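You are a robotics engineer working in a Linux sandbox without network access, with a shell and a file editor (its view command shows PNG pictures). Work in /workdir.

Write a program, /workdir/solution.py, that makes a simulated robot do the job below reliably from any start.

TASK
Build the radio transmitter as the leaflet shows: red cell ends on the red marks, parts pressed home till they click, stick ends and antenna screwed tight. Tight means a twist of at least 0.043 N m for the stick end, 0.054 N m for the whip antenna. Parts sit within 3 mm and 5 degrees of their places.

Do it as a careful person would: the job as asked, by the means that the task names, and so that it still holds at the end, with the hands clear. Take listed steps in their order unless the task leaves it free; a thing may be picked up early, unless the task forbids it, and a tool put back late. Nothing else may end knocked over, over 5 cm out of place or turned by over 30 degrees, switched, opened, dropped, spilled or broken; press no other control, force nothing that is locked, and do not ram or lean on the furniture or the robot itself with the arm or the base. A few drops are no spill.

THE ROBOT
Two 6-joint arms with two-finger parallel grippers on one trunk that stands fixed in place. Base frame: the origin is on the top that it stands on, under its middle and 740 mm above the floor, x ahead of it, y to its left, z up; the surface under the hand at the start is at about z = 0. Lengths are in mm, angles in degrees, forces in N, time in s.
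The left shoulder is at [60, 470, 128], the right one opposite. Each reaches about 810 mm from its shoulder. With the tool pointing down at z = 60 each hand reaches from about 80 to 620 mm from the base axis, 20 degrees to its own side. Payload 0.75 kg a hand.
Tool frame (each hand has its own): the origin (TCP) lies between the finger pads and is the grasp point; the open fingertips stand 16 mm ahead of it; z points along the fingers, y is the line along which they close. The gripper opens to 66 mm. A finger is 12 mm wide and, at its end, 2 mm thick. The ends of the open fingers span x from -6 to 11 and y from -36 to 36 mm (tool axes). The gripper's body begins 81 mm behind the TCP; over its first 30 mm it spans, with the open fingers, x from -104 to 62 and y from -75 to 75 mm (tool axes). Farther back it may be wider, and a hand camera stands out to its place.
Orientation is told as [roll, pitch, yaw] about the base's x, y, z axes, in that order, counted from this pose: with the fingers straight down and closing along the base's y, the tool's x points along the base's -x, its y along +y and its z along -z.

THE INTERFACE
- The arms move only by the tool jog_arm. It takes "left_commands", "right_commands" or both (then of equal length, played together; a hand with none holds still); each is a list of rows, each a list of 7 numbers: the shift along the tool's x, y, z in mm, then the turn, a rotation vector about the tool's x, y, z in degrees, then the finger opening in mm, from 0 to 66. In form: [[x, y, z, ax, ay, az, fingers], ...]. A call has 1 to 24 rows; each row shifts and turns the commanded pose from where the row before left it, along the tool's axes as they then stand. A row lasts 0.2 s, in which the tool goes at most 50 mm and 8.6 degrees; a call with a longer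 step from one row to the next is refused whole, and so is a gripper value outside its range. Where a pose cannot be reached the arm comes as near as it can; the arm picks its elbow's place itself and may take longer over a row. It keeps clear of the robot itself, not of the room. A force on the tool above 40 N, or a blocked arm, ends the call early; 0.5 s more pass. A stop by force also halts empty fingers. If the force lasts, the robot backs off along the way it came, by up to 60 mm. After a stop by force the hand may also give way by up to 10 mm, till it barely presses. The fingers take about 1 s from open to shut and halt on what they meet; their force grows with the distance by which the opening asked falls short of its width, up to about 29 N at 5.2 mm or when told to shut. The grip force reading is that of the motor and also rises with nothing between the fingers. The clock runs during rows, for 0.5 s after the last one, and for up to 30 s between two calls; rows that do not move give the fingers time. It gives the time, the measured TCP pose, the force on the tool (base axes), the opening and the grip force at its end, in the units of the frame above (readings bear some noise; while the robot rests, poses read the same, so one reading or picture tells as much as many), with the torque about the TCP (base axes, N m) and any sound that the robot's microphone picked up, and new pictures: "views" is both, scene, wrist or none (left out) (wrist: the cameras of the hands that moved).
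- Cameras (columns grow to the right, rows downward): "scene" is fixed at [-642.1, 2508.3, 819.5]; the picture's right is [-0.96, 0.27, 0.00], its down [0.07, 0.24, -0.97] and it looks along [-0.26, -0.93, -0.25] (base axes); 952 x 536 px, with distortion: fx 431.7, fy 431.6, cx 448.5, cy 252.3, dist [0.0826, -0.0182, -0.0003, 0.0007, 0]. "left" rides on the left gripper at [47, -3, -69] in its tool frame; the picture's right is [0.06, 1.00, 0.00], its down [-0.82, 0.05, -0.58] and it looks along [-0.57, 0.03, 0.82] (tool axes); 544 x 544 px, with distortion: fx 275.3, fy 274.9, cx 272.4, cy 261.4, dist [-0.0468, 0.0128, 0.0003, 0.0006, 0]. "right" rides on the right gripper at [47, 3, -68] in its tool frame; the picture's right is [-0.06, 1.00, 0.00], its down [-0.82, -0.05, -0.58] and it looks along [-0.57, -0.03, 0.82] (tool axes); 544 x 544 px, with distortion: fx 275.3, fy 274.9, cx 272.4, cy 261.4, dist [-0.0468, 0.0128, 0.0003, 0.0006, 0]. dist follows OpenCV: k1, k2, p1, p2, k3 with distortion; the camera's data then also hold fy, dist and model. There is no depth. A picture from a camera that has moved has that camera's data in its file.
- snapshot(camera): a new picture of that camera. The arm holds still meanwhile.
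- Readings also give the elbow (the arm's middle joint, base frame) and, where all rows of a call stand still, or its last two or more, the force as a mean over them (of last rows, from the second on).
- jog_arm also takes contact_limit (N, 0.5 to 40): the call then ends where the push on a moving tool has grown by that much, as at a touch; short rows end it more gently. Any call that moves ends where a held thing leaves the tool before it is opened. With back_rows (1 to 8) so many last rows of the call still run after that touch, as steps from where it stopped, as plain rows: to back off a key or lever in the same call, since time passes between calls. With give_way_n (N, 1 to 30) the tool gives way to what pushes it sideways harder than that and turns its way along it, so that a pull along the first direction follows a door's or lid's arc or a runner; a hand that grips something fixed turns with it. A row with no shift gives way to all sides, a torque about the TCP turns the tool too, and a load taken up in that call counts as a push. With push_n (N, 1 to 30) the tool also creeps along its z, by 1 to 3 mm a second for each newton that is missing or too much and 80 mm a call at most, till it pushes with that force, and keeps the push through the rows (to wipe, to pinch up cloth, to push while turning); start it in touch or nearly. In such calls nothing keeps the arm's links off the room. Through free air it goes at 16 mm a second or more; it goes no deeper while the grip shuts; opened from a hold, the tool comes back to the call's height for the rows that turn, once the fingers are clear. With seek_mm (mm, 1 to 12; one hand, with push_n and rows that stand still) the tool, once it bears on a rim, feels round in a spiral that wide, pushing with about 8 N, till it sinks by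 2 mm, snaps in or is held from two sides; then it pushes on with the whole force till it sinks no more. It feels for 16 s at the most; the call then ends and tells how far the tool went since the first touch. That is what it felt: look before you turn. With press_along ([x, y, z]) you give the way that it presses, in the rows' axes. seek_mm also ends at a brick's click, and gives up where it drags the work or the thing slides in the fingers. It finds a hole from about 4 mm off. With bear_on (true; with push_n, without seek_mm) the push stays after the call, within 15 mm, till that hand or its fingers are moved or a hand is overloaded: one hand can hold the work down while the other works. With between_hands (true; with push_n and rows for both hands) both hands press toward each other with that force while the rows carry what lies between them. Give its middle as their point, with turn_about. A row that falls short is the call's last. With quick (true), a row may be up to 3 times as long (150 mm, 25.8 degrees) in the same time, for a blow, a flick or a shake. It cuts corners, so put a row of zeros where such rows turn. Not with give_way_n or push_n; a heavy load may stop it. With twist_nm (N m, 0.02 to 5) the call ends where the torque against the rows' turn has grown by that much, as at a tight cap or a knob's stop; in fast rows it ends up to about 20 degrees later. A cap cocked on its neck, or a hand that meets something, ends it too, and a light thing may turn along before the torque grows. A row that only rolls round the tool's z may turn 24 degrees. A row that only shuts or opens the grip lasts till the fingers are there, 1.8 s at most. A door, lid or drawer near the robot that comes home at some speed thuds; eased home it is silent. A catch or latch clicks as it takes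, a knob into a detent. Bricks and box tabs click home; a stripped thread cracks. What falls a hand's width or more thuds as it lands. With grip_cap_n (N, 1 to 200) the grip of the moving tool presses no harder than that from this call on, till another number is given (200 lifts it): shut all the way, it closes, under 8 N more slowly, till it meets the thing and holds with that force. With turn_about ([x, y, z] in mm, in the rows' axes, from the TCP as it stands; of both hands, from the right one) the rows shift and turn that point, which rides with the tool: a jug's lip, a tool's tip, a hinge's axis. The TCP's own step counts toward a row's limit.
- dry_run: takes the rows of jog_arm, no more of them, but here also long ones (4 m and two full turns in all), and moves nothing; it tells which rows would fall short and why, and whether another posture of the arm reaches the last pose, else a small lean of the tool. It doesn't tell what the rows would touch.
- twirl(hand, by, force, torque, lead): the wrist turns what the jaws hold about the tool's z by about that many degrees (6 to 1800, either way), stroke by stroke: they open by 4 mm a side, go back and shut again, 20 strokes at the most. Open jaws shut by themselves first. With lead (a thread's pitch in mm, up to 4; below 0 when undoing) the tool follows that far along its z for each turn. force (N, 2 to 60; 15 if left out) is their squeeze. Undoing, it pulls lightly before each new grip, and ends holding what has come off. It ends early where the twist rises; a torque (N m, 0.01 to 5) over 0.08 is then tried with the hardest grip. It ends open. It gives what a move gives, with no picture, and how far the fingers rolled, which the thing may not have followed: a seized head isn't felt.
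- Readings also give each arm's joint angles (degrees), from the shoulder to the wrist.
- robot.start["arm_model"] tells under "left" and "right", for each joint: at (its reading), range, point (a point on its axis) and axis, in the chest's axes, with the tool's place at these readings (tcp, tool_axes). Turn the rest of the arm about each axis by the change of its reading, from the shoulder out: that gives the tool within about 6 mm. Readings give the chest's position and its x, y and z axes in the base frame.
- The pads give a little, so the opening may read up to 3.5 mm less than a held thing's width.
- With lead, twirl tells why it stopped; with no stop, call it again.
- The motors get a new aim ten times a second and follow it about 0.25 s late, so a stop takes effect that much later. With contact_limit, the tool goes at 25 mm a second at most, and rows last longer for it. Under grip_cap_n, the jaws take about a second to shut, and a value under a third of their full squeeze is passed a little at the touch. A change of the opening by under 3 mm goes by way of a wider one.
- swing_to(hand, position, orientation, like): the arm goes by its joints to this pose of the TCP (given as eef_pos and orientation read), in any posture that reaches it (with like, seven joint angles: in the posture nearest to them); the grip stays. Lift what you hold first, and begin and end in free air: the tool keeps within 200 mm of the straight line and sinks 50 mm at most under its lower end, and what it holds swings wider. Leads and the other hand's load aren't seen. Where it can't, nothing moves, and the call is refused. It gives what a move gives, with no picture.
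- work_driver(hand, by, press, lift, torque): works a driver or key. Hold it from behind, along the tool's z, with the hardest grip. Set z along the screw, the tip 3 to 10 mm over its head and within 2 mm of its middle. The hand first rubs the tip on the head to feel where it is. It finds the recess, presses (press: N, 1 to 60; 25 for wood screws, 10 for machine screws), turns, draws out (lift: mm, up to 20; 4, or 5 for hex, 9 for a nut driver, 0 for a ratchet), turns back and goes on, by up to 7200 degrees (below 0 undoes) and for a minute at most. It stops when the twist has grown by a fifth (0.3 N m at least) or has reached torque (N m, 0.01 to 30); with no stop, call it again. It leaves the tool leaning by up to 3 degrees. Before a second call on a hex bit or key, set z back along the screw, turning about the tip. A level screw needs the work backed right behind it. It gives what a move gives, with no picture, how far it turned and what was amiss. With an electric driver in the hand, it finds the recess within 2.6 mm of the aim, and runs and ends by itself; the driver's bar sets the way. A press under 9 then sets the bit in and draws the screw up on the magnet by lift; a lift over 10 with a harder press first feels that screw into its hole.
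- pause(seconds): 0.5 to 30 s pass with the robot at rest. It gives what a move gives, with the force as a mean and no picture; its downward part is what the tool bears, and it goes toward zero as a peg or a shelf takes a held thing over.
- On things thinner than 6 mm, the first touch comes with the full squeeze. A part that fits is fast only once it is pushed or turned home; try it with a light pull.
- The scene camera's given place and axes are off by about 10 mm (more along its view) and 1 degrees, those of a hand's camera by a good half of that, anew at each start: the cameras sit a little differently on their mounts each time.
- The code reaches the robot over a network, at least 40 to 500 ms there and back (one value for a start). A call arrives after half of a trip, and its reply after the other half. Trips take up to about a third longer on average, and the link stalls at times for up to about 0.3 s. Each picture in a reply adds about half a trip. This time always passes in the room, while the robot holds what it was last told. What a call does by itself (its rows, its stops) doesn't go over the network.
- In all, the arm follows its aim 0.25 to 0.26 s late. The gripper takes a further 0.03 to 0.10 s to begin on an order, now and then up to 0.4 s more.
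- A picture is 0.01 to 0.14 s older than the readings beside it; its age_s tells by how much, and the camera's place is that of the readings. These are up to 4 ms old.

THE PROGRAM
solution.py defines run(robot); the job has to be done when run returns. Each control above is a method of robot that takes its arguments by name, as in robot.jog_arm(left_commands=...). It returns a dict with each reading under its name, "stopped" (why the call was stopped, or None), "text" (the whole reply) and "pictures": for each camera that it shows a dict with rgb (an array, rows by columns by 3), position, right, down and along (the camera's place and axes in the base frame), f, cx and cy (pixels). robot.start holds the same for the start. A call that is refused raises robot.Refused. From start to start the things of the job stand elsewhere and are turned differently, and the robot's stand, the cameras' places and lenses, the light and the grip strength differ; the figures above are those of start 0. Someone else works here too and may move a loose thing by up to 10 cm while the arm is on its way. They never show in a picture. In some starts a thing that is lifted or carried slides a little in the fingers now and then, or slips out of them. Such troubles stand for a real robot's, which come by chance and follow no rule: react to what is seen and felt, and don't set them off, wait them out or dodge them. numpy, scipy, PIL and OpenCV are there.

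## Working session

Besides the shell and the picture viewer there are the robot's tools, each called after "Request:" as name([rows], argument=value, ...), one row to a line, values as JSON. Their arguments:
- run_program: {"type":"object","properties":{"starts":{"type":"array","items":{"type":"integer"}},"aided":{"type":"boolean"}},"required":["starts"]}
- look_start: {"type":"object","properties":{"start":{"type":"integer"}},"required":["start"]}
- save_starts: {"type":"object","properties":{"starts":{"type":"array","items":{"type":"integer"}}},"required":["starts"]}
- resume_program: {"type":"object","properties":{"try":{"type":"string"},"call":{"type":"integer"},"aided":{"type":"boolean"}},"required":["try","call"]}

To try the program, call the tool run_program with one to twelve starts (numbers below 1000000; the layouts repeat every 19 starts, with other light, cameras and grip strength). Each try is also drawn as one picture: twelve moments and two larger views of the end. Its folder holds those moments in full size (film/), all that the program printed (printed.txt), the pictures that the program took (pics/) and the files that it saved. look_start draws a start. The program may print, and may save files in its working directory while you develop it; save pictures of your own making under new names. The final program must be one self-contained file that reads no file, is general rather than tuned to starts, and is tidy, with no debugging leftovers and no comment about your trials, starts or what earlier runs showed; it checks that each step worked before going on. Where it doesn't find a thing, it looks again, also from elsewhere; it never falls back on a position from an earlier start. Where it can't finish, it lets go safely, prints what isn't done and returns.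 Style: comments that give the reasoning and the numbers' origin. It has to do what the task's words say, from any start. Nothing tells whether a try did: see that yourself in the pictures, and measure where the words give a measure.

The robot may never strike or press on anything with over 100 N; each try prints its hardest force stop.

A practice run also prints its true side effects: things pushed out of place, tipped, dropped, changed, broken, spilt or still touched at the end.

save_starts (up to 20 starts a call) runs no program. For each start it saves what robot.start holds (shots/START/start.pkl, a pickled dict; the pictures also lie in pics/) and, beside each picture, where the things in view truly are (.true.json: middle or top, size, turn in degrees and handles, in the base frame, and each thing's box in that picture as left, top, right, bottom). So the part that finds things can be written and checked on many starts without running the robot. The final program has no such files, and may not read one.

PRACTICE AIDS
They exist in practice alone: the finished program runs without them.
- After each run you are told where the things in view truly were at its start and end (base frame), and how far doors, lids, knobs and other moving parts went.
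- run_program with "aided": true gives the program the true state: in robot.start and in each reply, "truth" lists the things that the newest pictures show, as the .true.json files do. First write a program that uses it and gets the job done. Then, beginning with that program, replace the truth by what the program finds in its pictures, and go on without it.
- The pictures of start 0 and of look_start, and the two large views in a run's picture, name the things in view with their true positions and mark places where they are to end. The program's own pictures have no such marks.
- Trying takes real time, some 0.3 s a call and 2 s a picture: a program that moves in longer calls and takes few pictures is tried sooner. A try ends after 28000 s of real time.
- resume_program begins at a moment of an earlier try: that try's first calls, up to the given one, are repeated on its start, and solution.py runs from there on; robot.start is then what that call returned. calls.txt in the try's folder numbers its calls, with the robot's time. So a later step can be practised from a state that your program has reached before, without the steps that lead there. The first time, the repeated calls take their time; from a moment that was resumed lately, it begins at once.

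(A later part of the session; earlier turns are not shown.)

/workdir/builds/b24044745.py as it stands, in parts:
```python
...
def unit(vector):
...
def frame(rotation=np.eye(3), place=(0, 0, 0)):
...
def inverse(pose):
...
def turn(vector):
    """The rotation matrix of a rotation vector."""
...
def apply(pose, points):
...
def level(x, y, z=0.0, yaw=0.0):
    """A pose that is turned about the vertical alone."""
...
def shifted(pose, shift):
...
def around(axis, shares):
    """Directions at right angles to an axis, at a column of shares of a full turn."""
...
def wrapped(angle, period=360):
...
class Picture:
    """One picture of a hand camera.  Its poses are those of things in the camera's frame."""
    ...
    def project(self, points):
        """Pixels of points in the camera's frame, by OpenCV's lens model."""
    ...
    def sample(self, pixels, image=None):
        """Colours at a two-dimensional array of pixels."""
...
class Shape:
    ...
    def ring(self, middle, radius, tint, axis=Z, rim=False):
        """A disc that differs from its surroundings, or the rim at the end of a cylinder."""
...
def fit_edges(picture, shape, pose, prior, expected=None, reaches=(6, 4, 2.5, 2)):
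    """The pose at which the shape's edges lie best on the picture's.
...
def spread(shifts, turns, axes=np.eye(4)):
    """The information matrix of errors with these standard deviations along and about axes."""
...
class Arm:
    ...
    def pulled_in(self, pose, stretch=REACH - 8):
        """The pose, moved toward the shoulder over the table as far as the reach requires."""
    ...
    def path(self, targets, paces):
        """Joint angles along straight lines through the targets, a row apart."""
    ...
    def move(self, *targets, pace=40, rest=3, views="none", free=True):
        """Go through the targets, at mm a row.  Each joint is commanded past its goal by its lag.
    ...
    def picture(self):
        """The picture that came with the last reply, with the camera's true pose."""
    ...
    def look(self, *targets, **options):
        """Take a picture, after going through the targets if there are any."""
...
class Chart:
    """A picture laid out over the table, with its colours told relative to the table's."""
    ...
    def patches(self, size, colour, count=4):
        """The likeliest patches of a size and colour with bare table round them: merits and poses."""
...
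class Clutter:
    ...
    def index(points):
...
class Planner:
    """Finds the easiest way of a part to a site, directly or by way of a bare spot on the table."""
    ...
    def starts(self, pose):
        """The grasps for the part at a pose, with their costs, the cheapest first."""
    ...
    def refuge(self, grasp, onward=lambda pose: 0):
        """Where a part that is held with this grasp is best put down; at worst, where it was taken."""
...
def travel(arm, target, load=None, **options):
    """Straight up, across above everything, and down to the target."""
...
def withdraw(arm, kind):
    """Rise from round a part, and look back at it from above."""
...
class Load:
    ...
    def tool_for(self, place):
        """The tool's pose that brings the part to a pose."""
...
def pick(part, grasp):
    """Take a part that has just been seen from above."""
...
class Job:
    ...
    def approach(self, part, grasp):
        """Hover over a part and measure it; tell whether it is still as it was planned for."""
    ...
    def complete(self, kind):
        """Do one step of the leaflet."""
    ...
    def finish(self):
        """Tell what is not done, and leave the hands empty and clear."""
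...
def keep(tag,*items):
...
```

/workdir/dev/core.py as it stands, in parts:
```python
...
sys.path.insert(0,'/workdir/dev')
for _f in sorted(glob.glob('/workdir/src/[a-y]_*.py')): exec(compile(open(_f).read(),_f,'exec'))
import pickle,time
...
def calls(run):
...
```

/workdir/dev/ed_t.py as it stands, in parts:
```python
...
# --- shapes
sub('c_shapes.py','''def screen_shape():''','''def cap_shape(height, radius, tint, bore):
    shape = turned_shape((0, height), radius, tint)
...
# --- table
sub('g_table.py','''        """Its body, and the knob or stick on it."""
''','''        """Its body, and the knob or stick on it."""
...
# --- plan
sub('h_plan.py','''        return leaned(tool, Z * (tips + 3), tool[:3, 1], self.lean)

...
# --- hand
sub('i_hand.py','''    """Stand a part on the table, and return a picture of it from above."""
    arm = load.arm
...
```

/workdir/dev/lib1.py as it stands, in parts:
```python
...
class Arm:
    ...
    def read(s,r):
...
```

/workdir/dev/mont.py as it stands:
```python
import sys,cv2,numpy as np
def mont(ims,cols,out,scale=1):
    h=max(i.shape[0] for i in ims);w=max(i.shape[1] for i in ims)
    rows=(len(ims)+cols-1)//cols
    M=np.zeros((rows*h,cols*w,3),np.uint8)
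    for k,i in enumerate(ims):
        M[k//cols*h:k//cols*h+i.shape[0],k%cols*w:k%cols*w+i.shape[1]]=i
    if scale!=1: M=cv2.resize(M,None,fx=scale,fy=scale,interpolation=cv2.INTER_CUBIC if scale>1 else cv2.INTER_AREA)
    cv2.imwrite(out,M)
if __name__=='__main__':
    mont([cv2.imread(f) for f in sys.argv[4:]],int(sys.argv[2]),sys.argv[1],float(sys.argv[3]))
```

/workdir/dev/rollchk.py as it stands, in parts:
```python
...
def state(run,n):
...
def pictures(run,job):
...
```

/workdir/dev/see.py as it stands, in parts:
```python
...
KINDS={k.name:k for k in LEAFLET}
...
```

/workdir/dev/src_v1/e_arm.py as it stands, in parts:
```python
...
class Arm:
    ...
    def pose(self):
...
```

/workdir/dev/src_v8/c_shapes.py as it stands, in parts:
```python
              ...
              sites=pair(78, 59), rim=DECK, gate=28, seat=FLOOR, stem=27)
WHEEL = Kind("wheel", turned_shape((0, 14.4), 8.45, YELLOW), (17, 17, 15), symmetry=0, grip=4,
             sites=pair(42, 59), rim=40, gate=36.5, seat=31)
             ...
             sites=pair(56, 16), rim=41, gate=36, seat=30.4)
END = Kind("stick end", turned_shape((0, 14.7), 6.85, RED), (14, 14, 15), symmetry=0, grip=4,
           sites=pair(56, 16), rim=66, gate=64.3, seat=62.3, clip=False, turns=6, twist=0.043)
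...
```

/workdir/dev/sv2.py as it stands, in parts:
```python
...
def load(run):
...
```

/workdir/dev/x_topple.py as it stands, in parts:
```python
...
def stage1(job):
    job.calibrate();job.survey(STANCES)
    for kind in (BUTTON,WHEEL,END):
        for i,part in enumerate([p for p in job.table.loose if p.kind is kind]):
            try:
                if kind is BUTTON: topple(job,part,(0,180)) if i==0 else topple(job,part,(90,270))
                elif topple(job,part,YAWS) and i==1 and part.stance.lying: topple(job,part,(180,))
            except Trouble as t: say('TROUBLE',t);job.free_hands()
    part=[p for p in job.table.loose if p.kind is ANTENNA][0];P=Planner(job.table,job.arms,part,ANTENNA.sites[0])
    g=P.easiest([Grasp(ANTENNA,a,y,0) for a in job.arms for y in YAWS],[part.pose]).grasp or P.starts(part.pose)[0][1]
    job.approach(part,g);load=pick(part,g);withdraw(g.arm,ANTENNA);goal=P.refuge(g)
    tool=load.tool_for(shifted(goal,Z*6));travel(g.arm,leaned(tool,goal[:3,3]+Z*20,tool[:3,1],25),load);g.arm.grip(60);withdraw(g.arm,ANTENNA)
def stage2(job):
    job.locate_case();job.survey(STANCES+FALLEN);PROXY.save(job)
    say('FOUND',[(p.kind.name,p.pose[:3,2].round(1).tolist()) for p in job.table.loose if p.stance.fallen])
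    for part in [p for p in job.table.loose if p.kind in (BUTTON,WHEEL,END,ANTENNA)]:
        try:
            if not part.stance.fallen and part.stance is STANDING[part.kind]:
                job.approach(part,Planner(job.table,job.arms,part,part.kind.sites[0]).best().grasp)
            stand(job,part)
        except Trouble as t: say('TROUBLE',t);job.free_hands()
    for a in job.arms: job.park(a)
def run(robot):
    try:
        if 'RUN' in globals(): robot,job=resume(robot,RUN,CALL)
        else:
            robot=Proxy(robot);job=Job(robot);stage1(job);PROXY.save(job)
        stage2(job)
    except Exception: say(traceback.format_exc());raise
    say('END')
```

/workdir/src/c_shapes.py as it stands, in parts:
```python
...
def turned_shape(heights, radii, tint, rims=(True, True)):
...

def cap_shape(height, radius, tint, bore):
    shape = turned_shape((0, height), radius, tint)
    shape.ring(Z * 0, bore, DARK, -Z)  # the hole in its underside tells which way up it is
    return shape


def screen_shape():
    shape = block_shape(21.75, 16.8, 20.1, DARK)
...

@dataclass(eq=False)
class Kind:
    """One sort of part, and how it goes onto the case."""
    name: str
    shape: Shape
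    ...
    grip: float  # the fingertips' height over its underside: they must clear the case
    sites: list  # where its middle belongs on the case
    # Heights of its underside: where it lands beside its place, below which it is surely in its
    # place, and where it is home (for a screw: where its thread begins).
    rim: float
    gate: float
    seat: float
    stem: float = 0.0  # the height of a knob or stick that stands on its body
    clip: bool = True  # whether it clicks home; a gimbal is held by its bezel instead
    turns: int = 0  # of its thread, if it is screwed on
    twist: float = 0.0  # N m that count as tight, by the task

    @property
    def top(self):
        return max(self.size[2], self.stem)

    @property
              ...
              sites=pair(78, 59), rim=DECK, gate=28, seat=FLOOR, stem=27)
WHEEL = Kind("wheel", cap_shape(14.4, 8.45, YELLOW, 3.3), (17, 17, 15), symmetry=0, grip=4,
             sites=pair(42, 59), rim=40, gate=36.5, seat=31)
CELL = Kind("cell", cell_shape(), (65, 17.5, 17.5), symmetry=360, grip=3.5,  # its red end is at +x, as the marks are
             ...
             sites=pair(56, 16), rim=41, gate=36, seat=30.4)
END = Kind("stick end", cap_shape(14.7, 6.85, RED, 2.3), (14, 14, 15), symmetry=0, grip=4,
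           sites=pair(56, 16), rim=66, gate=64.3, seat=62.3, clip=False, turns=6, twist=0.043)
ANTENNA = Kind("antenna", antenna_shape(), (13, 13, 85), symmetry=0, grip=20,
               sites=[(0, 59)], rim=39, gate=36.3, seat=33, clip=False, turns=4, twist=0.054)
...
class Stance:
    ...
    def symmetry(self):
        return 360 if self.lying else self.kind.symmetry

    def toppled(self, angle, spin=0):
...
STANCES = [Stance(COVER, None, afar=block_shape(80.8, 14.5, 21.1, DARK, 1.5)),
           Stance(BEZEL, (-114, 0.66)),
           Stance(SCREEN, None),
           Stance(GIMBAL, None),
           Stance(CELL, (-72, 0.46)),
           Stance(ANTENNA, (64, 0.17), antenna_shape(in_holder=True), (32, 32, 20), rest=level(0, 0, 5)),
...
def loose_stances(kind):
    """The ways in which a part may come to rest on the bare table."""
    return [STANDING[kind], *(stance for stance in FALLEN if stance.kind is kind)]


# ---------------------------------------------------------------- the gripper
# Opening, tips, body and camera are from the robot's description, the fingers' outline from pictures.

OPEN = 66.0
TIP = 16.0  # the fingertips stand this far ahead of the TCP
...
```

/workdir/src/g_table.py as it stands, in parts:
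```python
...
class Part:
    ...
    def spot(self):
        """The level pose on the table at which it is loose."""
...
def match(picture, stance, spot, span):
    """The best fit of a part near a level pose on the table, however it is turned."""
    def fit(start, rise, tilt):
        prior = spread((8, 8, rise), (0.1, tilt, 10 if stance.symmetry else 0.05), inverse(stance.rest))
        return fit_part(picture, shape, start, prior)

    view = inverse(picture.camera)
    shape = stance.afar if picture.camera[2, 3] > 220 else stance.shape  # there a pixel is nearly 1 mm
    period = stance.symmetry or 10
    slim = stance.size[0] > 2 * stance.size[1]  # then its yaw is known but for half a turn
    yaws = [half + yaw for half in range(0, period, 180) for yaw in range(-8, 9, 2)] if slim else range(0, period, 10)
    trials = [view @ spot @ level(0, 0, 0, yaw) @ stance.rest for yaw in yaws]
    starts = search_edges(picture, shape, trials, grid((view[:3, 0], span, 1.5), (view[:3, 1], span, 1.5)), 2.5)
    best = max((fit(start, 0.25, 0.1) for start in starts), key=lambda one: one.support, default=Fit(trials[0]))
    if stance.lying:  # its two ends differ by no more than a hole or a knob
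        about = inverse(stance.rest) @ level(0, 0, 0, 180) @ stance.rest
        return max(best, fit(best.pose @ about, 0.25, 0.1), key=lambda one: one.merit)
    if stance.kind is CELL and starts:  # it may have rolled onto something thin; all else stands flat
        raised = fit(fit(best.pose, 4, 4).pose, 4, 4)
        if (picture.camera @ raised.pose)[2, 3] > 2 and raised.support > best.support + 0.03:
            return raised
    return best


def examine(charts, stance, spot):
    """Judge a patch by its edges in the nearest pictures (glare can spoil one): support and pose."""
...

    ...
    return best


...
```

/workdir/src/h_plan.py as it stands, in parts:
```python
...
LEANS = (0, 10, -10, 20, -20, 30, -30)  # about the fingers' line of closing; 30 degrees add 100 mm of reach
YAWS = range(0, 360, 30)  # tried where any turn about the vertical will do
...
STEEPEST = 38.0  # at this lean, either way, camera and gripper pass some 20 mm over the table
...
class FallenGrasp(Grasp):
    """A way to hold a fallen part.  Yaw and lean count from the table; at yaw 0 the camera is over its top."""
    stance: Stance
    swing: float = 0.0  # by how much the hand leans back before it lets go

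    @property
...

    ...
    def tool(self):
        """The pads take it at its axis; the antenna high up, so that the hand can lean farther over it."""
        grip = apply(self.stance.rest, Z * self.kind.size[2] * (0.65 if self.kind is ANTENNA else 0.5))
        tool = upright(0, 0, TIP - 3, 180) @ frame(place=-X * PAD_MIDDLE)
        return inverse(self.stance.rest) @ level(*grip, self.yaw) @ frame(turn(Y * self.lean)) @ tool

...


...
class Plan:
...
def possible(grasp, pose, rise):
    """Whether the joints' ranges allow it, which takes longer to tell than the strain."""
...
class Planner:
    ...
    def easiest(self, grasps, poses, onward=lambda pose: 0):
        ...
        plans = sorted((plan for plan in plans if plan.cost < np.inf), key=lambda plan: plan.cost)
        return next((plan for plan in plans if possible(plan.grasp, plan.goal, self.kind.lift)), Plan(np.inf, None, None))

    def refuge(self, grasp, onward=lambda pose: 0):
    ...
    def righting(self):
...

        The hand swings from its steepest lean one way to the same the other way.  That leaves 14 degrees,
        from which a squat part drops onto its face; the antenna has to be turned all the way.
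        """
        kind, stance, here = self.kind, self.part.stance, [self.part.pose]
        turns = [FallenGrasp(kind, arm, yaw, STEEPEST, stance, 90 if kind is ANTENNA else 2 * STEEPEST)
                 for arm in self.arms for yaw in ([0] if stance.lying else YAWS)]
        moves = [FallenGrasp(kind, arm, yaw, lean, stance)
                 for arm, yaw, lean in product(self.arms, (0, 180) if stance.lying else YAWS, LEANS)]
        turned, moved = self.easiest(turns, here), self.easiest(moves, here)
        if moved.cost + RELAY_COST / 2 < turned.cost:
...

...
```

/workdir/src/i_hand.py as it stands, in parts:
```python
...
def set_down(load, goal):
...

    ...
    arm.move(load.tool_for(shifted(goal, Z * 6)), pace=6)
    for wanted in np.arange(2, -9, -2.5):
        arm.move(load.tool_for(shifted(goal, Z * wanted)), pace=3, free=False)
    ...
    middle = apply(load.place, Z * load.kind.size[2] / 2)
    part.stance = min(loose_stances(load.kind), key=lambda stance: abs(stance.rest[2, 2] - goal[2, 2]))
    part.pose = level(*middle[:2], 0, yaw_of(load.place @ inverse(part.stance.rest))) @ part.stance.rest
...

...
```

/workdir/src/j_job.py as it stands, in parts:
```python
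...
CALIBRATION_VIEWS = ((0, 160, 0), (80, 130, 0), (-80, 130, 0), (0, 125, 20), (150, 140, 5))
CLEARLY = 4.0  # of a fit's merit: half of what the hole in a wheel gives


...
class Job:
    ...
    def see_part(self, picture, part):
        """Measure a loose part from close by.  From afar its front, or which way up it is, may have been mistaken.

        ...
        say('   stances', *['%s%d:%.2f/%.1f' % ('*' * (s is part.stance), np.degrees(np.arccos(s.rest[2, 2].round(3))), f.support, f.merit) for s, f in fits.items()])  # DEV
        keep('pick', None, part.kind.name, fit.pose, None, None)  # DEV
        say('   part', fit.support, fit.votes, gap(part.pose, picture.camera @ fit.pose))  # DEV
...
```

```bash
cd /workdir && cat > dev/ed_u.py <<'E'
def sub(f,a,b):
    p='/workdir/src/'+f;s=open(p).read();assert s.count(a)==1,(f,a,s.count(a));open(p,'w').write(s.replace(a,b))
sub('c_shapes.py','''def cap_shape(height, radius, tint, bore):
    shape = turned_shape((0, height), radius, tint)
    shape.ring(Z * 0, bore, DARK, -Z)  # the hole in its underside tells which way up it is
    return shape


''','')
sub('c_shapes.py','cap_shape(14.4, 8.45, YELLOW, 3.3)','turned_shape((0, 14.4), 8.45, YELLOW)')
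sub('c_shapes.py','cap_shape(14.7, 6.85, RED, 2.3)','turned_shape((0, 14.7), 6.85, RED)')
sub('c_shapes.py','''    clip: bool = True''','''    bore: float = 0.0  # the radius of the hole in a cap's underside, its only difference from the top
    clip: bool = True''')
sub('c_shapes.py','gate=36.5, seat=31)','gate=36.5, seat=31, bore=3.4)')
sub('c_shapes.py','seat=62.3, clip','seat=62.3, bore=2.8, clip')
sub('c_shapes.py','''        return 360 if self.lying else self.kind.symmetry
''','''        """The turn on the table after which its outline is the same."""
        return (180 if self.kind.bore else 360) if self.lying else self.kind.symmetry
''')
sub('g_table.py','''range(0, period, 10)
    trials = [view @ spot @ level(0, 0, 0, yaw) @ stance.rest for yaw in yaws]
''','''range(0, period, 10)
    trials = [view @ spot @ level(0, 0, 0, wrapped(yaw, period)) @ stance.rest for yaw in yaws]
''')
sub('g_table.py','''    if stance.lying:  # its two ends differ by no more than a hole or a knob
''','''    if stance.lying and period == 360:  # its two ends differ little
''')
sub('g_table.py','''def examine(charts''','''def wrong_way_up(picture, kind, pose):
    """Whether the end of a cap that faces the camera belies its pose: the hole is in the underside."""
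    eye = inverse(pose)[:3, 3]
    if not kind.bore or abs(unit(eye - Z * kind.size[2] / 2)[2]) < 0.35:  # seen at under 20 degrees
        return False
    radii = np.array([0.7 * kind.bore, (kind.bore + kind.size[0] / 2) / 2])
    circles = radii[:, None, None] * around(Z, np.arange(24)[:, None] / 24) + Z * kind.size[2] * (eye[2] > 0)
    inner, outer = np.log(picture.sample(picture.project(apply(pose, circles))) + BLACK_LEVEL).mean(-1)
    darker = np.median(outer) - inner.mean()
    say('   hole', darker, 'top' if eye[2] > 0 else 'bottom')  # DEV
    return (darker > 0.1) == (eye[2] > 0)


def recognise(picture, part):
    """The stance of a loose part, and its fit.  From some sides two stances look much alike."""
    kind, stances = part.kind, loose_stances(part.kind)
    fits = {stance: match(picture, stance, part.spot(), 12) for stance in dict.fromkeys([part.stance, *stances])}
    stance = max(fits, key=lambda one: fits[one].merit + CLEARLY * (one is part.stance))
    say('   stances', *['%s%d:%.2f/%.1f' % ('*' * (s is part.stance), np.degrees(np.arccos(s.rest[2, 2].round(3))), f.support, f.merit) for s, f in fits.items()])  # DEV
    fit = fits[stance]
    if fit.support and wrong_way_up(picture, kind, fit.pose):
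        fit.pose = fit.pose @ frame(turn(X * 180), Z * kind.size[2])
        stance = nearest_stance(kind, picture.camera @ fit.pose)
    return stance, fit


def examine(charts''')
sub('g_table.py','''

@dataclass(eq=False)
class Part:''','''CLEARLY = 5.0  # a lead in merit, for 20 px of edge, that overturns the stance which a part was thought to have


@dataclass(eq=False)
class Part:''')
sub('c_shapes.py','''if stance.kind is kind)]
''','''if stance.kind is kind)]


def nearest_stance(kind, pose):
    """The stance in which a part's axis has most nearly this slope."""
    return min(loose_stances(kind), key=lambda stance: abs(stance.rest[2, 2] - pose[2, 2]))
''')
sub('i_hand.py','''min(loose_stances(load.kind), key=lambda stance: abs(stance.rest[2, 2] - goal[2, 2]))''','nearest_stance(load.kind, goal)')
sub('i_hand.py','np.arange(2, -9, -2.5)','np.arange(-0.5, -9, -2.5)')
s=open('/workdir/src/j_job.py').read()
a=s.index('        """Measure a loose part from close by.');b=s.index("        keep('pick'")
s=s[:a]+'''        """Measure a loose part from close by.  From afar its front, or which way up it is, may have been mistaken."""
        stance, fit = recognise(picture, part)
'''+s[b:]
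s=s.replace("CLEARLY = 4.0  # of a fit's merit: half of what the hole in a wheel gives\n","")
open('/workdir/src/j_job.py','w').write(s)
sub('h_plan.py','''    swing: float = 0.0  # by how much the hand leans back before it lets go
''','''    along: float  # where the pads take it, as a share of its height
    swing: float = 0.0  # by how much the hand leans back before it lets go
''')
sub('h_plan.py','''        """The pads take it at its axis; the antenna high up, so that the hand can lean farther over it."""
        grip = apply(self.stance.rest, Z * self.kind.size[2] * (0.65 if self.kind is ANTENNA else 0.5))
''','''        """Its axis passes 3 mm behind the fingertips, which keeps them off the table."""
        grip = apply(self.stance.rest, Z * self.kind.size[2] * self.along)
''')
sub('h_plan.py','''        from which a squat part drops onto its face; the antenna has to be turned all the way.
''','''        from which a squat part drops onto its face.  The antenna has to be turned all the way; it is
        held high up for that, so that the hand can lean farther.
''')
sub('h_plan.py','''        turns = [FallenGrasp(kind, arm, yaw, STEEPEST, stance, 90 if kind is ANTENNA else 2 * STEEPEST)
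''','''        shares, swing = ((0.65, 0.4, 0.1), 90) if kind is ANTENNA else ((0.5,), 2 * STEEPEST)
        turns = [FallenGrasp(kind, arm, yaw, STEEPEST, stance, shares[0], swing)
''')
sub('h_plan.py','''        moves = [FallenGrasp(kind, arm, yaw, lean, stance)
                 for arm, yaw, lean in product(self.arms, (0, 180) if stance.lying else YAWS, LEANS)]
''','''        moves = [FallenGrasp(kind, arm, yaw, lean, stance, share) for share, arm, yaw, lean
                 in product(shares[::-1], self.arms, (0, 180) if stance.lying else YAWS, LEANS)]
''')
sub('h_plan.py','''        return next((plan for plan in plans if possible(plan.grasp, plan.goal, self.kind.lift)), Plan(np.inf, None, None))
''','''        feasible = (plan for plan in plans if possible(plan.grasp, plan.goal, self.kind.lift))
        return next(feasible, Plan(np.inf, None, None))
''')
E
python dev/ed_u.py && cd dev && cat > recchk.py <<'E'
# replay of recognise on the recorded close looks at upright parts
from rollchk import *
import core,collections,os
LOG=[]
def say(*a): LOG.append(a)
core.say=say
rows=[]
runs=[r for p in sys.argv[1:] for r in sorted(glob.glob('/workdir/runs/'+p+'*')) if os.path.exists(r+'/fits.pkl')]
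for run in runs:
    sts=sorted(glob.glob(run+'/state*.pkl'),key=os.path.getmtime)
    if not sts: continue
    try: job=state(run,int(sts[0].split('state')[-1][:-4]))
    except Exception as e: print(run,e);continue
    F={f[0]:f for f in fits(run) if f[1]=='pick' and f[3] in('wheel','stick end','button','antenna')}
    for n,a in pictures(run,job):
        if n not in F: continue
        kind=KINDS[F[n][3]];pic=a.picture();pose=pic.camera@F[n][4]
        st=nearest_stance(kind,pose)
        if kind is ANTENNA and pose[2,3]>3 and not st.fallen: st=STANCES[5]
        part=Part(kind,shifted(pose,(2,-2,0)),st);LOG.clear();t=time.time()
        s,f=recognise(pic,part)
        print(run[-9:],n,kind.name,'CHANGED' if s is not st else 'same','%.1fs'%(time.time()-t),*[('%.3f'%x if isinstance(x,float) else x) for l in LOG for x in l],flush=True)
E
(timeout 500 python recchk.py 038 029_start10 > ../tmp/r1.txt 2>&1 & timeout 500 python recchk.py 029_start11 026_start6 > ../tmp/r2.txt 2>&1; wait); grep -E "_start3 |8_start11" ../tmp/r1.txt; wc -l ../tmp/r?.txt; grep -h CHANGED ../tmp/r?.txt
```

```text
38_start3 46 wheel same 0.1s    stances *0:0.89/40.7 90:0.65/16.3 180:0.94/46.3    hole -0.02573204 bottom
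38_start3 62 wheel same 0.1s    stances *90:0.99/27.7 0:0.45/-3.2 180:0.46/-2.4
38_start3 64 wheel same 0.1s    stances *0:0.91/40.8 90:0.69/18.9 180:0.92/42.2    hole -0.04298258 top
38_start3 77 wheel same 0.1s    stances *90:0.76/18.4 0:0.38/-7.6 180:0.37/-7.8
38_start3 79 stick end same 0.1s    stances *0:0.97/43.7 90:0.67/15.5 180:0.97/43.8    hole 0.0023169518 top
38_start3 92 stick end same 0.1s    stances *90:0.94/30.2 0:0.43/-4.1 180:0.43/-4.1
38_start3 94 stick end same 0.1s    stances *0:0.75/22.9 90:0.55/4.8 180:0.81/28.3    hole 0.012174606 bottom
38_start3 107 stick end same 0.1s    stances *90:0.77/16.5 0:0.49/-0.6 180:0.49/-0.3
38_start3 108 stick end same 0.1s    stances *90:0.96/43.1 0:0.69/17.7 180:0.67/16.5    hole 0.47491002 bottom
38_start3 121 stick end CHANGED 0.1s    stances *0:0.53/1.4 90:0.37/-7.8 180:0.56/3.4    hole 0.54169226 top
38_start3 122 antenna same 0.1s    stances *0:0.87/62.8 0:0.83/30.8 90:0.16/-45.8
38_start3 149 wheel same 0.1s    stances *90:0.83/29.8 0:0.33/-15.2 180:0.27/-21.8    hole 0.42096138 bottom
38_start3 151 wheel same 0.1s    stances *90:0.84/33.6 0:0.54/4.3 180:0.58/7.3    hole -0.028419018 top
38_start3 164 wheel same 0.1s    stances *0:0.79/18.1 90:0.39/-7.7 180:0.94/27.2    hole -0.009509563 bottom
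38_start3 165 wheel same 0.1s    stances *90:0.53/2.0 0:0.40/-7.3 180:0.38/-9.1    hole 0.011137009 bottom
38_start3 167 wheel same 0.1s    stances *90:0.99/32.8 0:0.47/-1.7 180:0.47/-1.6
38_start3 170 wheel same 0.1s    stances *90:0.83/33.3 0:0.59/8.8 180:0.59/9.2    hole -0.011668682 top
38_start3 183 wheel same 0.1s    stances *0:0.63/7.7 90:0.25/-16.2 180:0.61/6.5    hole 0.010334492 top
38_start3 185 button same 0.4s    stances *0:0.83/46.1 90:0.38/-12.1 90:0.40/-10.4
38_start3 186 button same 0.4s    stances *0:0.86/54.1 90:0.26/-24.0 90:0.44/-6.9
38_start3 187 stick end CHANGED 0.1s    stances *0:0.90/31.7 90:0.59/7.3 180:0.90/31.9    hole 0.83953404 top
38_start3 189 stick end same 0.1s    stances *90:0.05/-12.0 0:0.02/-19.1 180:0.02/-19.1
38_start3 190 stick end CHANGED 0.1s    stances *180:0.00/-inf 0:0.00/-inf 90:0.01/-17.6
38_start3 192 antenna same 0.1s    stances *90:0.81/50.7 0:0.23/-14.3
  104 ../tmp/r1.txt
   94 ../tmp/r2.txt
  198 total
38_start3 121 stick end CHANGED 0.1s    stances *0:0.53/1.4 90:0.37/-7.8 180:0.56/3.4    hole 0.54169226 top
38_start3 187 stick end CHANGED 0.1s    stances *0:0.90/31.7 90:0.59/7.3 180:0.90/31.9    hole 0.83953404 top
38_start3 190 stick end CHANGED 0.1s    stances *180:0.00/-inf 0:0.00/-inf 90:0.01/-17.6
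_start107 66 button CHANGED 0.4s    stances *0:0.00/-inf 90:0.00/-47.1 90:0.00/-45.0
_start107 67 button CHANGED 0.4s    stances *0:0.01/-30.5 90:0.19/-1.3 90:0.13/-1.8
_start107 301 stick end CHANGED 0.1s    stances *0:0.91/25.3 90:0.44/-4.1 180:0.91/25.4    hole 0.12262869 top
_start109 86 button CHANGED 0.4s    stances *0:0.03/-87.2 90:0.07/-59.3 90:0.05/-60.9
```

```bash
cd /workdir && grep -h hole tmp/r?.txt | grep -v "38_start3" | awk '{print $(NF-1)}' | sort -g | awk '{a[NR]=$1} END{print NR, a[1],a[2],a[int(NR/2)],a[NR-4],a[NR-3],a[NR-2],a[NR-1],a[NR]}'; python - <<'E'
import re
M=[]
for f in('tmp/r1.txt','tmp/r2.txt'):
    for l in open(f):
        m=re.findall(r'(\*?)(\d+):([\d.]+)/(-?[\d.inf]+)',l)
        if m and m[0][1]=='0' and float(m[0][2])>.55:
            M.append((float(m[0][3])-max(float(x[3]) for x in m if x[1]=='90'),l[:110]))
for x in sorted(M)[:6]: print(x)
E
cd dev && python - <<'E'
import cv2,glob
from mont import mont
im=cv2.imread(glob.glob('/workdir/runs/029_start107/p0301_*.png')[0]);mont([im],1,'/workdir/tmp/a.png',1.6)
E
```

```text
78 -0.040907383 -0.034534454 0.0026278496 0.038047075 0.04142785 0.050714016 0.07234144 0.12262869
(11.799999999999999, '_start105 385 stick end same 0.1s    stances *0:0.88/27.2 90:0.71/15.4 180:0.89/28.0    hole -0.0086836815 top')
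(13.4, '6_start63 357 stick end same 0.1s    stances *0:0.91/28.0 90:0.71/14.6 180:0.91/28.1    hole 0.0014462471 top\n')
(13.900000000000002, '_start109 163 wheel same 0.1s    stances *0:0.70/17.1 90:0.54/3.2 180:0.90/34.9    hole 0.006011486 bottom\n')
(15.799999999999997, '_start103 368 stick end same 0.1s    stances *0:0.94/32.4 90:0.73/16.6 180:0.94/32.5    hole 0.0003118515 top\n')
(15.899999999999999, '_start109 426 stick end same 0.1s    stances *0:0.91/29.9 90:0.69/14.0 180:0.95/32.6    hole 0.0036735535 top\n')
(17.4, '6_start67 348 stick end same 0.1s    stances *0:0.89/29.7 90:0.66/12.3 180:0.89/29.8    hole 0.008710384 top\n')
```

View /workdir/tmp/a.png

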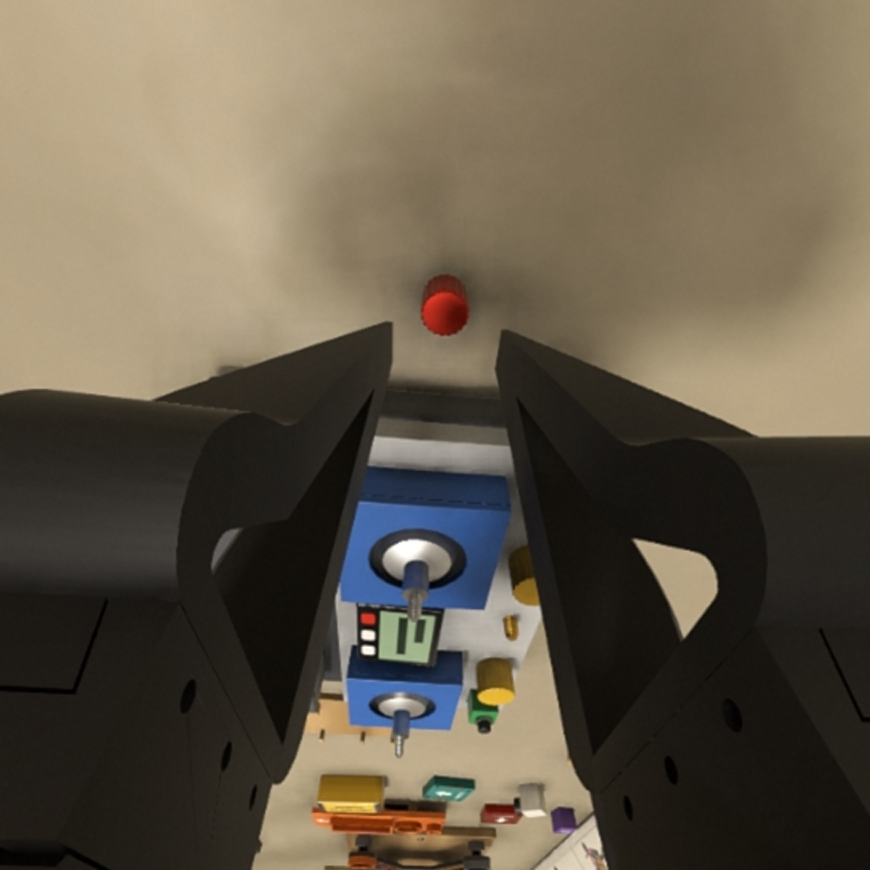

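```bash
cd /workdir && python - <<'E'
p='src/g_table.py';s=open(p).read()
s=s.replace("darker = np.median(outer) - inner.mean()","darker = np.median(outer - inner)  # a hole gives 0.4 or more, a shadow across the top up to 0.1").replace("(darker > 0.1)","(darker > 0.2)")
open(p,'w').write(s)
E
cd dev && cat > holechk.py <<'E'
from see import *
import core,os,json
LOG=[]
def say(*a): LOG.append(a)
core.say=say
out=[]
for run in sorted(glob.glob('/workdir/runs/0[123]*')):
    if not os.path.exists(run+'/fits.pkl') or int(run.split('/')[-1][:3])<18: continue
    F={f[0]:f for f in fits(run) if f[1]=='pick' and f[3] in('wheel','stick end')}
    C={c[0]:c for c in calls(run)}
    for n,f in F.items():
        side=[k for k in C[n][3]['pictures'] if k!='scene'][0];pic=Picture(C[n][3]['pictures'][side]);kind=KINDS[f[3]]
        if fit_edges(pic,kind.shape,f[4],spread(.3,.1),reaches=(2,)).support<.45: continue
        LOG.clear();wrong_way_up(pic,kind,f[4])
        if LOG: out.append((float(LOG[0][1]),run[-12:],n,f[3],LOG[0][2]))
out.sort();print(len(out),out[:2]);[print(o) for o in out[-16:]]
for n in (193,279,361,442,522):
    f=glob.glob(f'/workdir/runs/036_start316/pics/{n}_*.png')[0];d=json.load(open(f[:-4]+'.json'));d['rgb']=cv2.imread(f)[...,::-1].copy();pic=Picture(d)
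    best=None
    for dz in range(-15,16,3):
        pic.camera=shifted(pic.read_pose,Z*dz)
        for m,spot in Chart(pic).patches((17,17),(84,.62),1):
            ft=match(pic,STANDING[WHEEL],spot,12);best=ft if best is None or ft.merit>best.merit else best
    if best: LOG.clear();wrong_way_up(pic,WHEEL,best.pose);print(n,best.support,LOG)
E
python holechk.py
```

```text
226 [(-0.1307506561279297, '/022_start42', 290, 'stick end', 'top'), (-0.06740641593933105, 's/021_start0', 332, 'stick end', 'top')]
(0.049559950828552246, '029_start114', 287, 'stick end', 'top')
(0.06298065185546875, '032_start210', 352, 'stick end', 'top')
(0.06300806999206543, '/024_start50', 106, 'wheel', 'top')
(0.0711524486541748, '028_start102', 380, 'stick end', 'top')
(0.07912278175354004, '/026_start63', 118, 'wheel', 'top')
(0.08539199829101562, '029_start107', 301, 'stick end', 'top')
(0.09147763252258301, '033_start210', 138, 'wheel', 'top')
(0.13960349559783936, '/024_start64', 407, 'stick end', 'top')
(0.4095320701599121, '/038_start11', 160, 'stick end', 'bottom')
(0.44478368759155273, 's/038_start3', 108, 'stick end', 'bottom')
(0.4537618160247803, 's/038_start3', 149, 'wheel', 'bottom')
(0.6203212738037109, 's/038_start3', 121, 'stick end', 'top')
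(0.6701061725616455, '/038_start11', 125, 'wheel', 'bottom')
(0.6906907558441162, '/038_start11', 172, 'stick end', 'bottom')
(0.6961755752563477, '/038_start11', 112, 'wheel', 'bottom')
(0.8255889415740967, 's/038_start3', 187, 'stick end', 'top')
193 0.9044356878845972 [('   hole', np.float32(0.62999725), 'top')]
279 0.8060933443280449 [('   hole', np.float32(0.8944566), 'top')]
361 0.8706096073241344 [('   hole', np.float32(0.8934015), 'top')]
442 0.8174012716198261 [('   hole', np.float32(0.90340614), 'top')]
522 0.7764749301768856 [('   hole', np.float32(1.1476482), 'top')]
```

```bash
cd /workdir && sed -i 's/a shadow across the top up to 0.1$/a shadow across the top up to 0.15/; s/(darker > 0.2)/(darker > 0.27)/' src/g_table.py && python - <<'E'
s=open('dev/x_topple.py').read()
a=s.index("    part=[p for p in job.table.loose if p.kind is ANTENNA]");b=s.index("def stage2")
s=s[:a]+'''    drop(job,[p for p in job.table.loose if p.kind is ANTENNA][0],30)
def drop(job,part,height):
    kind=part.kind;P=Planner(job.table,job.arms,part,kind.sites[0])
    g=min([(c+abs(g.lean)/10,i,g) for i,(c,g) in enumerate(P.starts(part.pose)[:40]) if possible(g,part.pose,kind.lift)])[2]
    goal=P.refuge(g);job.approach(part,g);load=pick(part,g);withdraw(g.arm,kind);a=g.arm
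    tool=a.pulled_in(load.tool_for(shifted(goal,Z*height)));way=unit((tool-a.pose)[:3,3]*(1,1,0))
    travel(a,a.pulled_in(shifted(tool,-way*25+Z*0)),load,rest=0);a.opening=min(g.width+14,66);say('DROP',kind.name,goal[:2,3])
    try: a.move(a.pulled_in(shifted(tool,way*45)),pace=20)
    except Trouble as t: say(t)
    a.look(a.pulled_in(shifted(a.pose,Z*70)))
def stage2(job):
    try:
        for kind in LEAFLET: job.complete(kind)
    except Trouble as t: say('GIVING UP',t)
    job.finish()
'''+s[s.index("def run(robot)"):]
open('dev/x_topple.py','w').write(s)
E
bash dev/build.sh dev/x_topple.py
```

```text
(no output)
```

Request:
run_program(starts=[11,12])

```text
start 11: the program ran to its end; ended at 1312 s after 558 calls; force stops 0; side effects: none; picture: runs/039_start11/film.png
truly, at the start (base frame, mm): transmitter case middle [415.0, 52.0, 20.0], turned -128.0 degrees; stick gimbal middle [388.0, 285.0, 23.0], turned 139.0 degrees; stick gimbal middle [163.0, 48.0, 23.0], turned -119.0 degrees; screen module middle [262.0, 146.0, 11.0], turned -73.0 degrees; gimbal bezel middle [375.0, 411.0, 8.0], turned -71.0 degrees; stick end middle [431.0, -211.0, 8.0], turned -3.0 degrees; button module middle [399.0, -134.0, 14.0], turned -129.0 degrees; trim wheel middle [327.0, 210.0, 8.0], turned 144.0 degrees; round cell middle [221.0, -107.0, 12.0], turned -14.0 degrees; stick end middle [438.0, -152.0, 8.0], turned -14.0 degrees; button module middle [183.0, -242.0, 14.0], turned 77.0 degrees; trim wheel middle [358.0, -175.0, 8.0], turned 110.0 degrees; round cell middle [270.0, -210.0, 9.0], turned 62.0 degrees; battery cover middle [203.0, -29.0, 11.0], turned -168.0 degrees; whip antenna middle [490.0, -190.0, 48.0], turned -90.0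 degrees; drone battery middle [290.0, -280.0, 11.0], turned -84.0 degrees
truly, at the end (base frame, mm): transmitter case middle [397.0, 52.0, 20.0], turned -126.0 degrees; stick gimbal middle [437.0, 91.0, 43.0], turned 54.0 degrees; stick gimbal middle [372.0, 1.0, 43.0], turned -126.0 degrees; screen module middle [401.0, 48.0, 31.0], turned -126.0 degrees; gimbal bezel middle [372.0, 1.0, 38.0], turned -36.0 degrees; stick end middle [372.0, 1.0, 66.0], turned 45.0 degrees; button module middle [394.0, -42.0, 34.0], turned -126.0 degrees; trim wheel middle [464.0, 55.0, 38.0], turned 136.0 degrees; gimbal bezel middle [438.0, 91.0, 38.0], turned -126.0 degrees; stick end middle [437.0, 91.0, 66.0], turned 18.0 degrees; button module middle [485.0, 84.0, 34.0], turned 52.0 degrees; trim wheel middle [415.0, -13.0, 38.0], turned 135.0 degrees; battery cover middle [358.0, 80.0, 31.0], turned 54.0 degrees; whip antenna middle [439.0, 21.0, 73.0], turned -75.0 degrees; propeller tube middle [297.0, 475.0, 43.0], turned -90.0 degrees; top deck middle [316.0, -360.0, 16.0], turned -90.0 degrees
Trouble: the antenna is not where it was.
The transmitter is built.

start 12: the program ran to its end; ended at 767 s after 271 calls; force stops 0; side effects: none; picture: runs/039_start12/film.png
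truly, at the start (base frame, mm): transmitter case middle [323.0, 109.0, 20.0], turned -91.0 degrees; stick gimbal middle [423.0, 347.0, 23.0], turned -31.0 degrees; gimbal bezel middle [306.0, 329.0, 8.0], turned -165.0 degrees; stick end middle [330.0, 241.0, 8.0], turned 87.0 degrees; button module middle [332.0, -134.0, 14.0], turned -92.0 degrees; trim wheel middle [456.0, 275.0, 8.0], turned -164.0 degrees; gimbal bezel middle [275.0, 440.0, 8.0], turned 152.0 degrees; stick end middle [433.0, 44.0, 8.0], turned 111.0 degrees; trim wheel middle [563.0, -177.0, 8.0], turned -70.0 degrees; round cell middle [393.0, -33.0, 9.0], turned 179.0 degrees; battery cover middle [474.0, 51.0, 11.0], turned -91.0 degrees; whip antenna middle [490.0, -140.0, 48.0], turned -90.0 degrees; drone battery middle [290.0, -230.0, 11.0], turned -84.0 degrees; flight controller middle [380.0, -230.0, 4.0], turned -102.0 degrees; nose camera middle [457.0, -232.0, 11.0], turned -60.0 degrees; top deck middle [316.0, -310.0, 16.0], turned -90.0 degrees
truly, at the end (base frame, mm): transmitter case middle [320.0, 109.0, 20.0], turned -89.0 degrees; stick gimbal middle [423.0, 347.0, 23.0], turned -31.0 degrees; screen module middle [326.0, 109.0, 31.0], turned -89.0 degrees; gimbal bezel middle [306.0, 329.0, 8.0], turned -165.0 degrees; stick end middle [330.0, 241.0, 8.0], turned 87.0 degrees; button module middle [372.0, 188.0, 33.0], turned -90.0 degrees; trim wheel middle [374.0, 68.0, 38.0], turned 166.0 degrees; round cell middle [240.0, 96.0, 9.0], turned 92.0 degrees; gimbal bezel middle [275.0, 440.0, 8.0], turned 152.0 degrees; round cell middle [272.0, 69.0, 29.0], turned -90.0 degrees; battery cover middle [474.0, 51.0, 11.0], turned -91.0 degrees; whip antenna middle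 [473.0, -68.0, 6.0], turned -65.0 degrees; top deck middle [316.0, -310.0, 16.0], turned -90.0 degrees; propeller tube middle [297.0, 525.0, 43.0], turned -90.0 degrees; quadcopter frame middle [365.0, -480.0, 36.0], turned -90.0 degrees; drone battery middle [290.0, -230.0, 11.0], turned -84.0 degrees
Trouble: the left arm fell short: stopped in row 7 (left hand): the held thing left the tool; the commanded pose is now the measured one.
Trouble: no cell is within reach.
Trouble: no cell is within reach.
Trouble: no cell is within reach.
Trouble: no cell is within reach.
Trouble: no cell is within reach.
Not done: cell not fitted, cover not fitted, gimbal not fitted, gimbal not fitted, bezel not fitted, bezel not fitted, stick end not fitted, stick end not fitted, antenna not fitted.
```

```bash
cd /workdir; for s in 11 12; do echo == $s; grep -E "TOPPLE|DROP|PLAN|TROUBLE|GIVING|SURVEY|spare|\* |Error|END" runs/039_start$s/log.txt | grep -v "snap\|twist" | cut -c1-150; done
```

```text
== 11
[45 142s]     spare stick end 0.29 [ 436. -376.]
[45 142s] SURVEY 15 15 cover 208,-26,11 0.94; bezel 218,285,37 0.69; bezel 380,413,18 0.67; screen 266,147,-72 0.84; gimbal 166,48,60 0.95; gimbal 392
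[45 142s] TOPPLE button inf
[45 142s] TOPPLE button inf
[45 142s] TOPPLE wheel inf
[45 142s] TOPPLE wheel inf
[45 142s] TOPPLE stick end inf
[45 142s] TOPPLE stick end inf
[55 174s] DROP antenna [ 195. -180.]
[57 180s] PLAN screen [266.2  147.41] left 0 0 0.17  [ 0. 12.] 0.00
[77 233s] PLAN button [ 403.81 -133.26] right 0 0 0.13  [78. 59.] 180.00
[94 277s] PLAN button [ 188.99 -240.41] right 0 0 10.20 relay [240.  45.] 60.00
[108 304s] PLAN button [240.35  45.48] left 270 -10 1.20  [-78.  59.] 180.00
[125 343s] PLAN wheel [ 362.57 -174.33] right 30 -10 1.02  [42. 59.] 150.00
[144 389s] PLAN wheel [331.7  212.81] left 330 -10 1.09  [-42.  59.] 120.00
[163 435s] PLAN cell [ 227.29 -105.54] right 180 -10 1.36  [ 40. -42.] 0.00
[189 505s] PLAN cell [ 274.96 -209.59] right 0 0 9.39 relay [255.  60.] 0.00
[203 538s] PLAN cell [255.2   62.81] left 0 0 0.13  [-40. -42.] 0.00
[223 585s] PLAN cover [208.93 -26.78] left 0 0 0.17  [  0. -42.] 0.00
[242 635s] PLAN gimbal [166.7   48.94] right 0 -10 2.00  [56. 16.] 180.00
[266 692s] PLAN gimbal [392.87 286.97] left 270 -10 2.11  [-56.  16.] 90.00
[286 736s] PLAN bezel [218.97 285.6 ] left 270 -10 5.85  [-56.  16.] 90.00
[305 780s] PLAN bezel [380.69 413.15] left 0 0 8.03  [56. 16.] 180.00
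[321 820s] PLAN stick end [ 435.79 -210.44] right 30 -10 1.00  [56. 16.] 180.00
[386 1079s]    * jog_arm stopped in row 24 (right hand): the torque grew by the amount asked; the commanded pose is now the measured one ['stopped in 
[392 1097s]    * jog_arm stopped in row 4 (right hand): the torque grew by the amount asked; the commanded pose is now the measured one ['stopped in r
[395 1103s] PLAN stick end [ 442.82 -152.02] right 30 -30 9.75  [-56.  16.] 150.00
[457 1384s]    * jog_arm stopped in row 12 (left hand): the torque grew by the amount asked; the commanded pose is now the measured one ['stopped in r
[465 1402s]    * jog_arm stopped in row 5 (left hand): the torque grew by the amount asked; the commanded pose is now the measured one ['stopped in ro
[468 1407s] PLAN antenna [ 493.73 -189.12] right 30 -20 4.00  [ 0. 59.] 150.00
[471 1418s] TROUBLE the antenna is not where it was [('place', 'goal = self.fetch(kind)'), ('fetch', 'if not self.approach(part, plan.grasp):'), ('app
[491 1487s]     spare antenna 0.66 [ 219. -182.]
[491 1487s] SURVEY 1 1 antenna 223,-188,0 0.72;
[491 1487s] PLAN antenna [ 223.12 -188.74] right 60 -20 4.00  [ 0. 59.] 120.00
[492 1492s] PLAN antenna [ 217.72 -179.37] right 60 -20 4.00  [ 0. 59.] 120.00
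[546 1753s]    * jog_arm stopped in row 16 (left hand): the torque grew by the amount asked; the commanded pose is now the measured one ['stopped in r
[552 1768s]    * jog_arm stopped in row 5 (left hand): the torque grew by the amount asked; the commanded pose is now the measured one ['stopped in ro
[558 1777s] END
== 12
[45 144s]     spare stick end 0.30 [ 434. -327.]
[45 144s] SURVEY 15 15 cover 477,46,88 1.00; bezel 281,438,61 0.69; bezel 311,328,13 0.65; screen 115,253,167 0.82; gimbal 136,170,61 0.96; gimbal 428
[45 144s] TOPPLE button inf
[45 144s] TOPPLE button inf
[45 144s] TOPPLE wheel inf
[45 144s] TOPPLE wheel inf
[45 144s] TOPPLE stick end inf
[45 144s] TOPPLE stick end inf
[52 173s] DROP antenna [ 480. -150.]
[54 177s] PLAN screen [115.91 253.08] left 90 0 0.01  [ 0. 12.] 0.00
[73 231s] PLAN button [203.2  -84.58] left 180 0 0.79  [78. 59.] 180.00
[93 278s] PLAN button [ 334.63 -138.41] left 0 -30 9.66  [-78.  59.] 0.00
[113 322s] PLAN wheel [460.67 271.46] left 330 0 0.00  [42. 59.] 60.00
[128 359s] PLAN wheel [ 566.8  -182.99] right 60 -10 9.93 relay [135.   0.] 30.00
[144 394s] PLAN wheel [135.45   0.1 ] left 240 0 0.00  [-42.  59.] 180.00
[159 432s] PLAN cell [169.18  93.99] left 180 0 0.87  [-40. -42.] 0.00
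[166 447s]    * jog_arm stopped in row 7 (left hand): the held thing left the tool; the commanded pose is now the measured one ['stopped in row 7 (lef
[166 447s] TROUBLE the left arm fell short: stopped in row 7 (left hand): the held thing left the tool; the commanded pose is now the measured one [('
[183 508s]     spare stick end 0.29 [ 435. -327.]
[183 513s] SURVEY 10 10 cover 477,47,88 0.91; bezel 281,438,61 0.69; bezel 312,328,13 0.65; gimbal 428,343,58 0.93; gimbal 136,171,61 0.91; cell 396,-
[183 513s] PLAN cell [396.41 -36.16] right 180 -10 1.02  [ 40. -42.] 0.00
[200 566s] TROUBLE no cell is within reach [('place', 'goal = self.fetch(kind)'), ('fetch', 'raise Trouble(f"no {kind.name} is within reach")')]
[217 626s]     spare stick end 0.31 [ 435. -327.]
[217 631s] SURVEY 9 9 cover 477,46,88 0.92; bezel 280,438,61 0.70; bezel 311,328,13 0.66; gimbal 136,171,61 0.96; gimbal 428,343,58 0.92; cell 243,94,
[217 631s] TROUBLE no cell is within reach [('place', 'goal = self.fetch(kind)'), ('fetch', 'raise Trouble(f"no {kind.name} is within reach")')]
[234 700s]     spare stick end 0.30 [ 435. -327.]
[234 706s] SURVEY 9 9 cover 477,46,88 0.91; bezel 281,439,61 0.69; bezel 311,328,13 0.66; gimbal 428,344,58 0.92; gimbal 136,170,61 0.90; cell 243,94,
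[234 706s] TROUBLE no cell is within reach [('place', 'goal = self.fetch(kind)'), ('fetch', 'raise Trouble(f"no {kind.name} is within reach")')]
[251 774s]     spare stick end 0.29 [ 435. -326.]
[251 779s] SURVEY 9 9 cover 477,46,88 0.92; bezel 281,439,61 0.69; bezel 311,327,13 0.65; gimbal 136,171,61 0.94; gimbal 428,343,58 0.93; cell 243,94,
[251 780s] TROUBLE no cell is within reach [('place', 'goal = self.fetch(kind)'), ('fetch', 'raise Trouble(f"no {kind.name} is within reach")')]
[268 847s]     spare stick end 0.30 [ 435. -327.]
[268 853s] SURVEY 9 9 cover 477,47,88 0.91; bezel 281,439,61 0.69; bezel 311,328,13 0.65; gimbal 136,171,61 0.93; gimbal 428,343,58 0.92; cell 242,94,
[268 853s] TROUBLE no cell is within reach [('place', 'goal = self.fetch(kind)'), ('fetch', 'raise Trouble(f"no {kind.name} is within reach")')]
[268 853s] GIVING UP the step with the cell keeps failing
[271 866s] END
```

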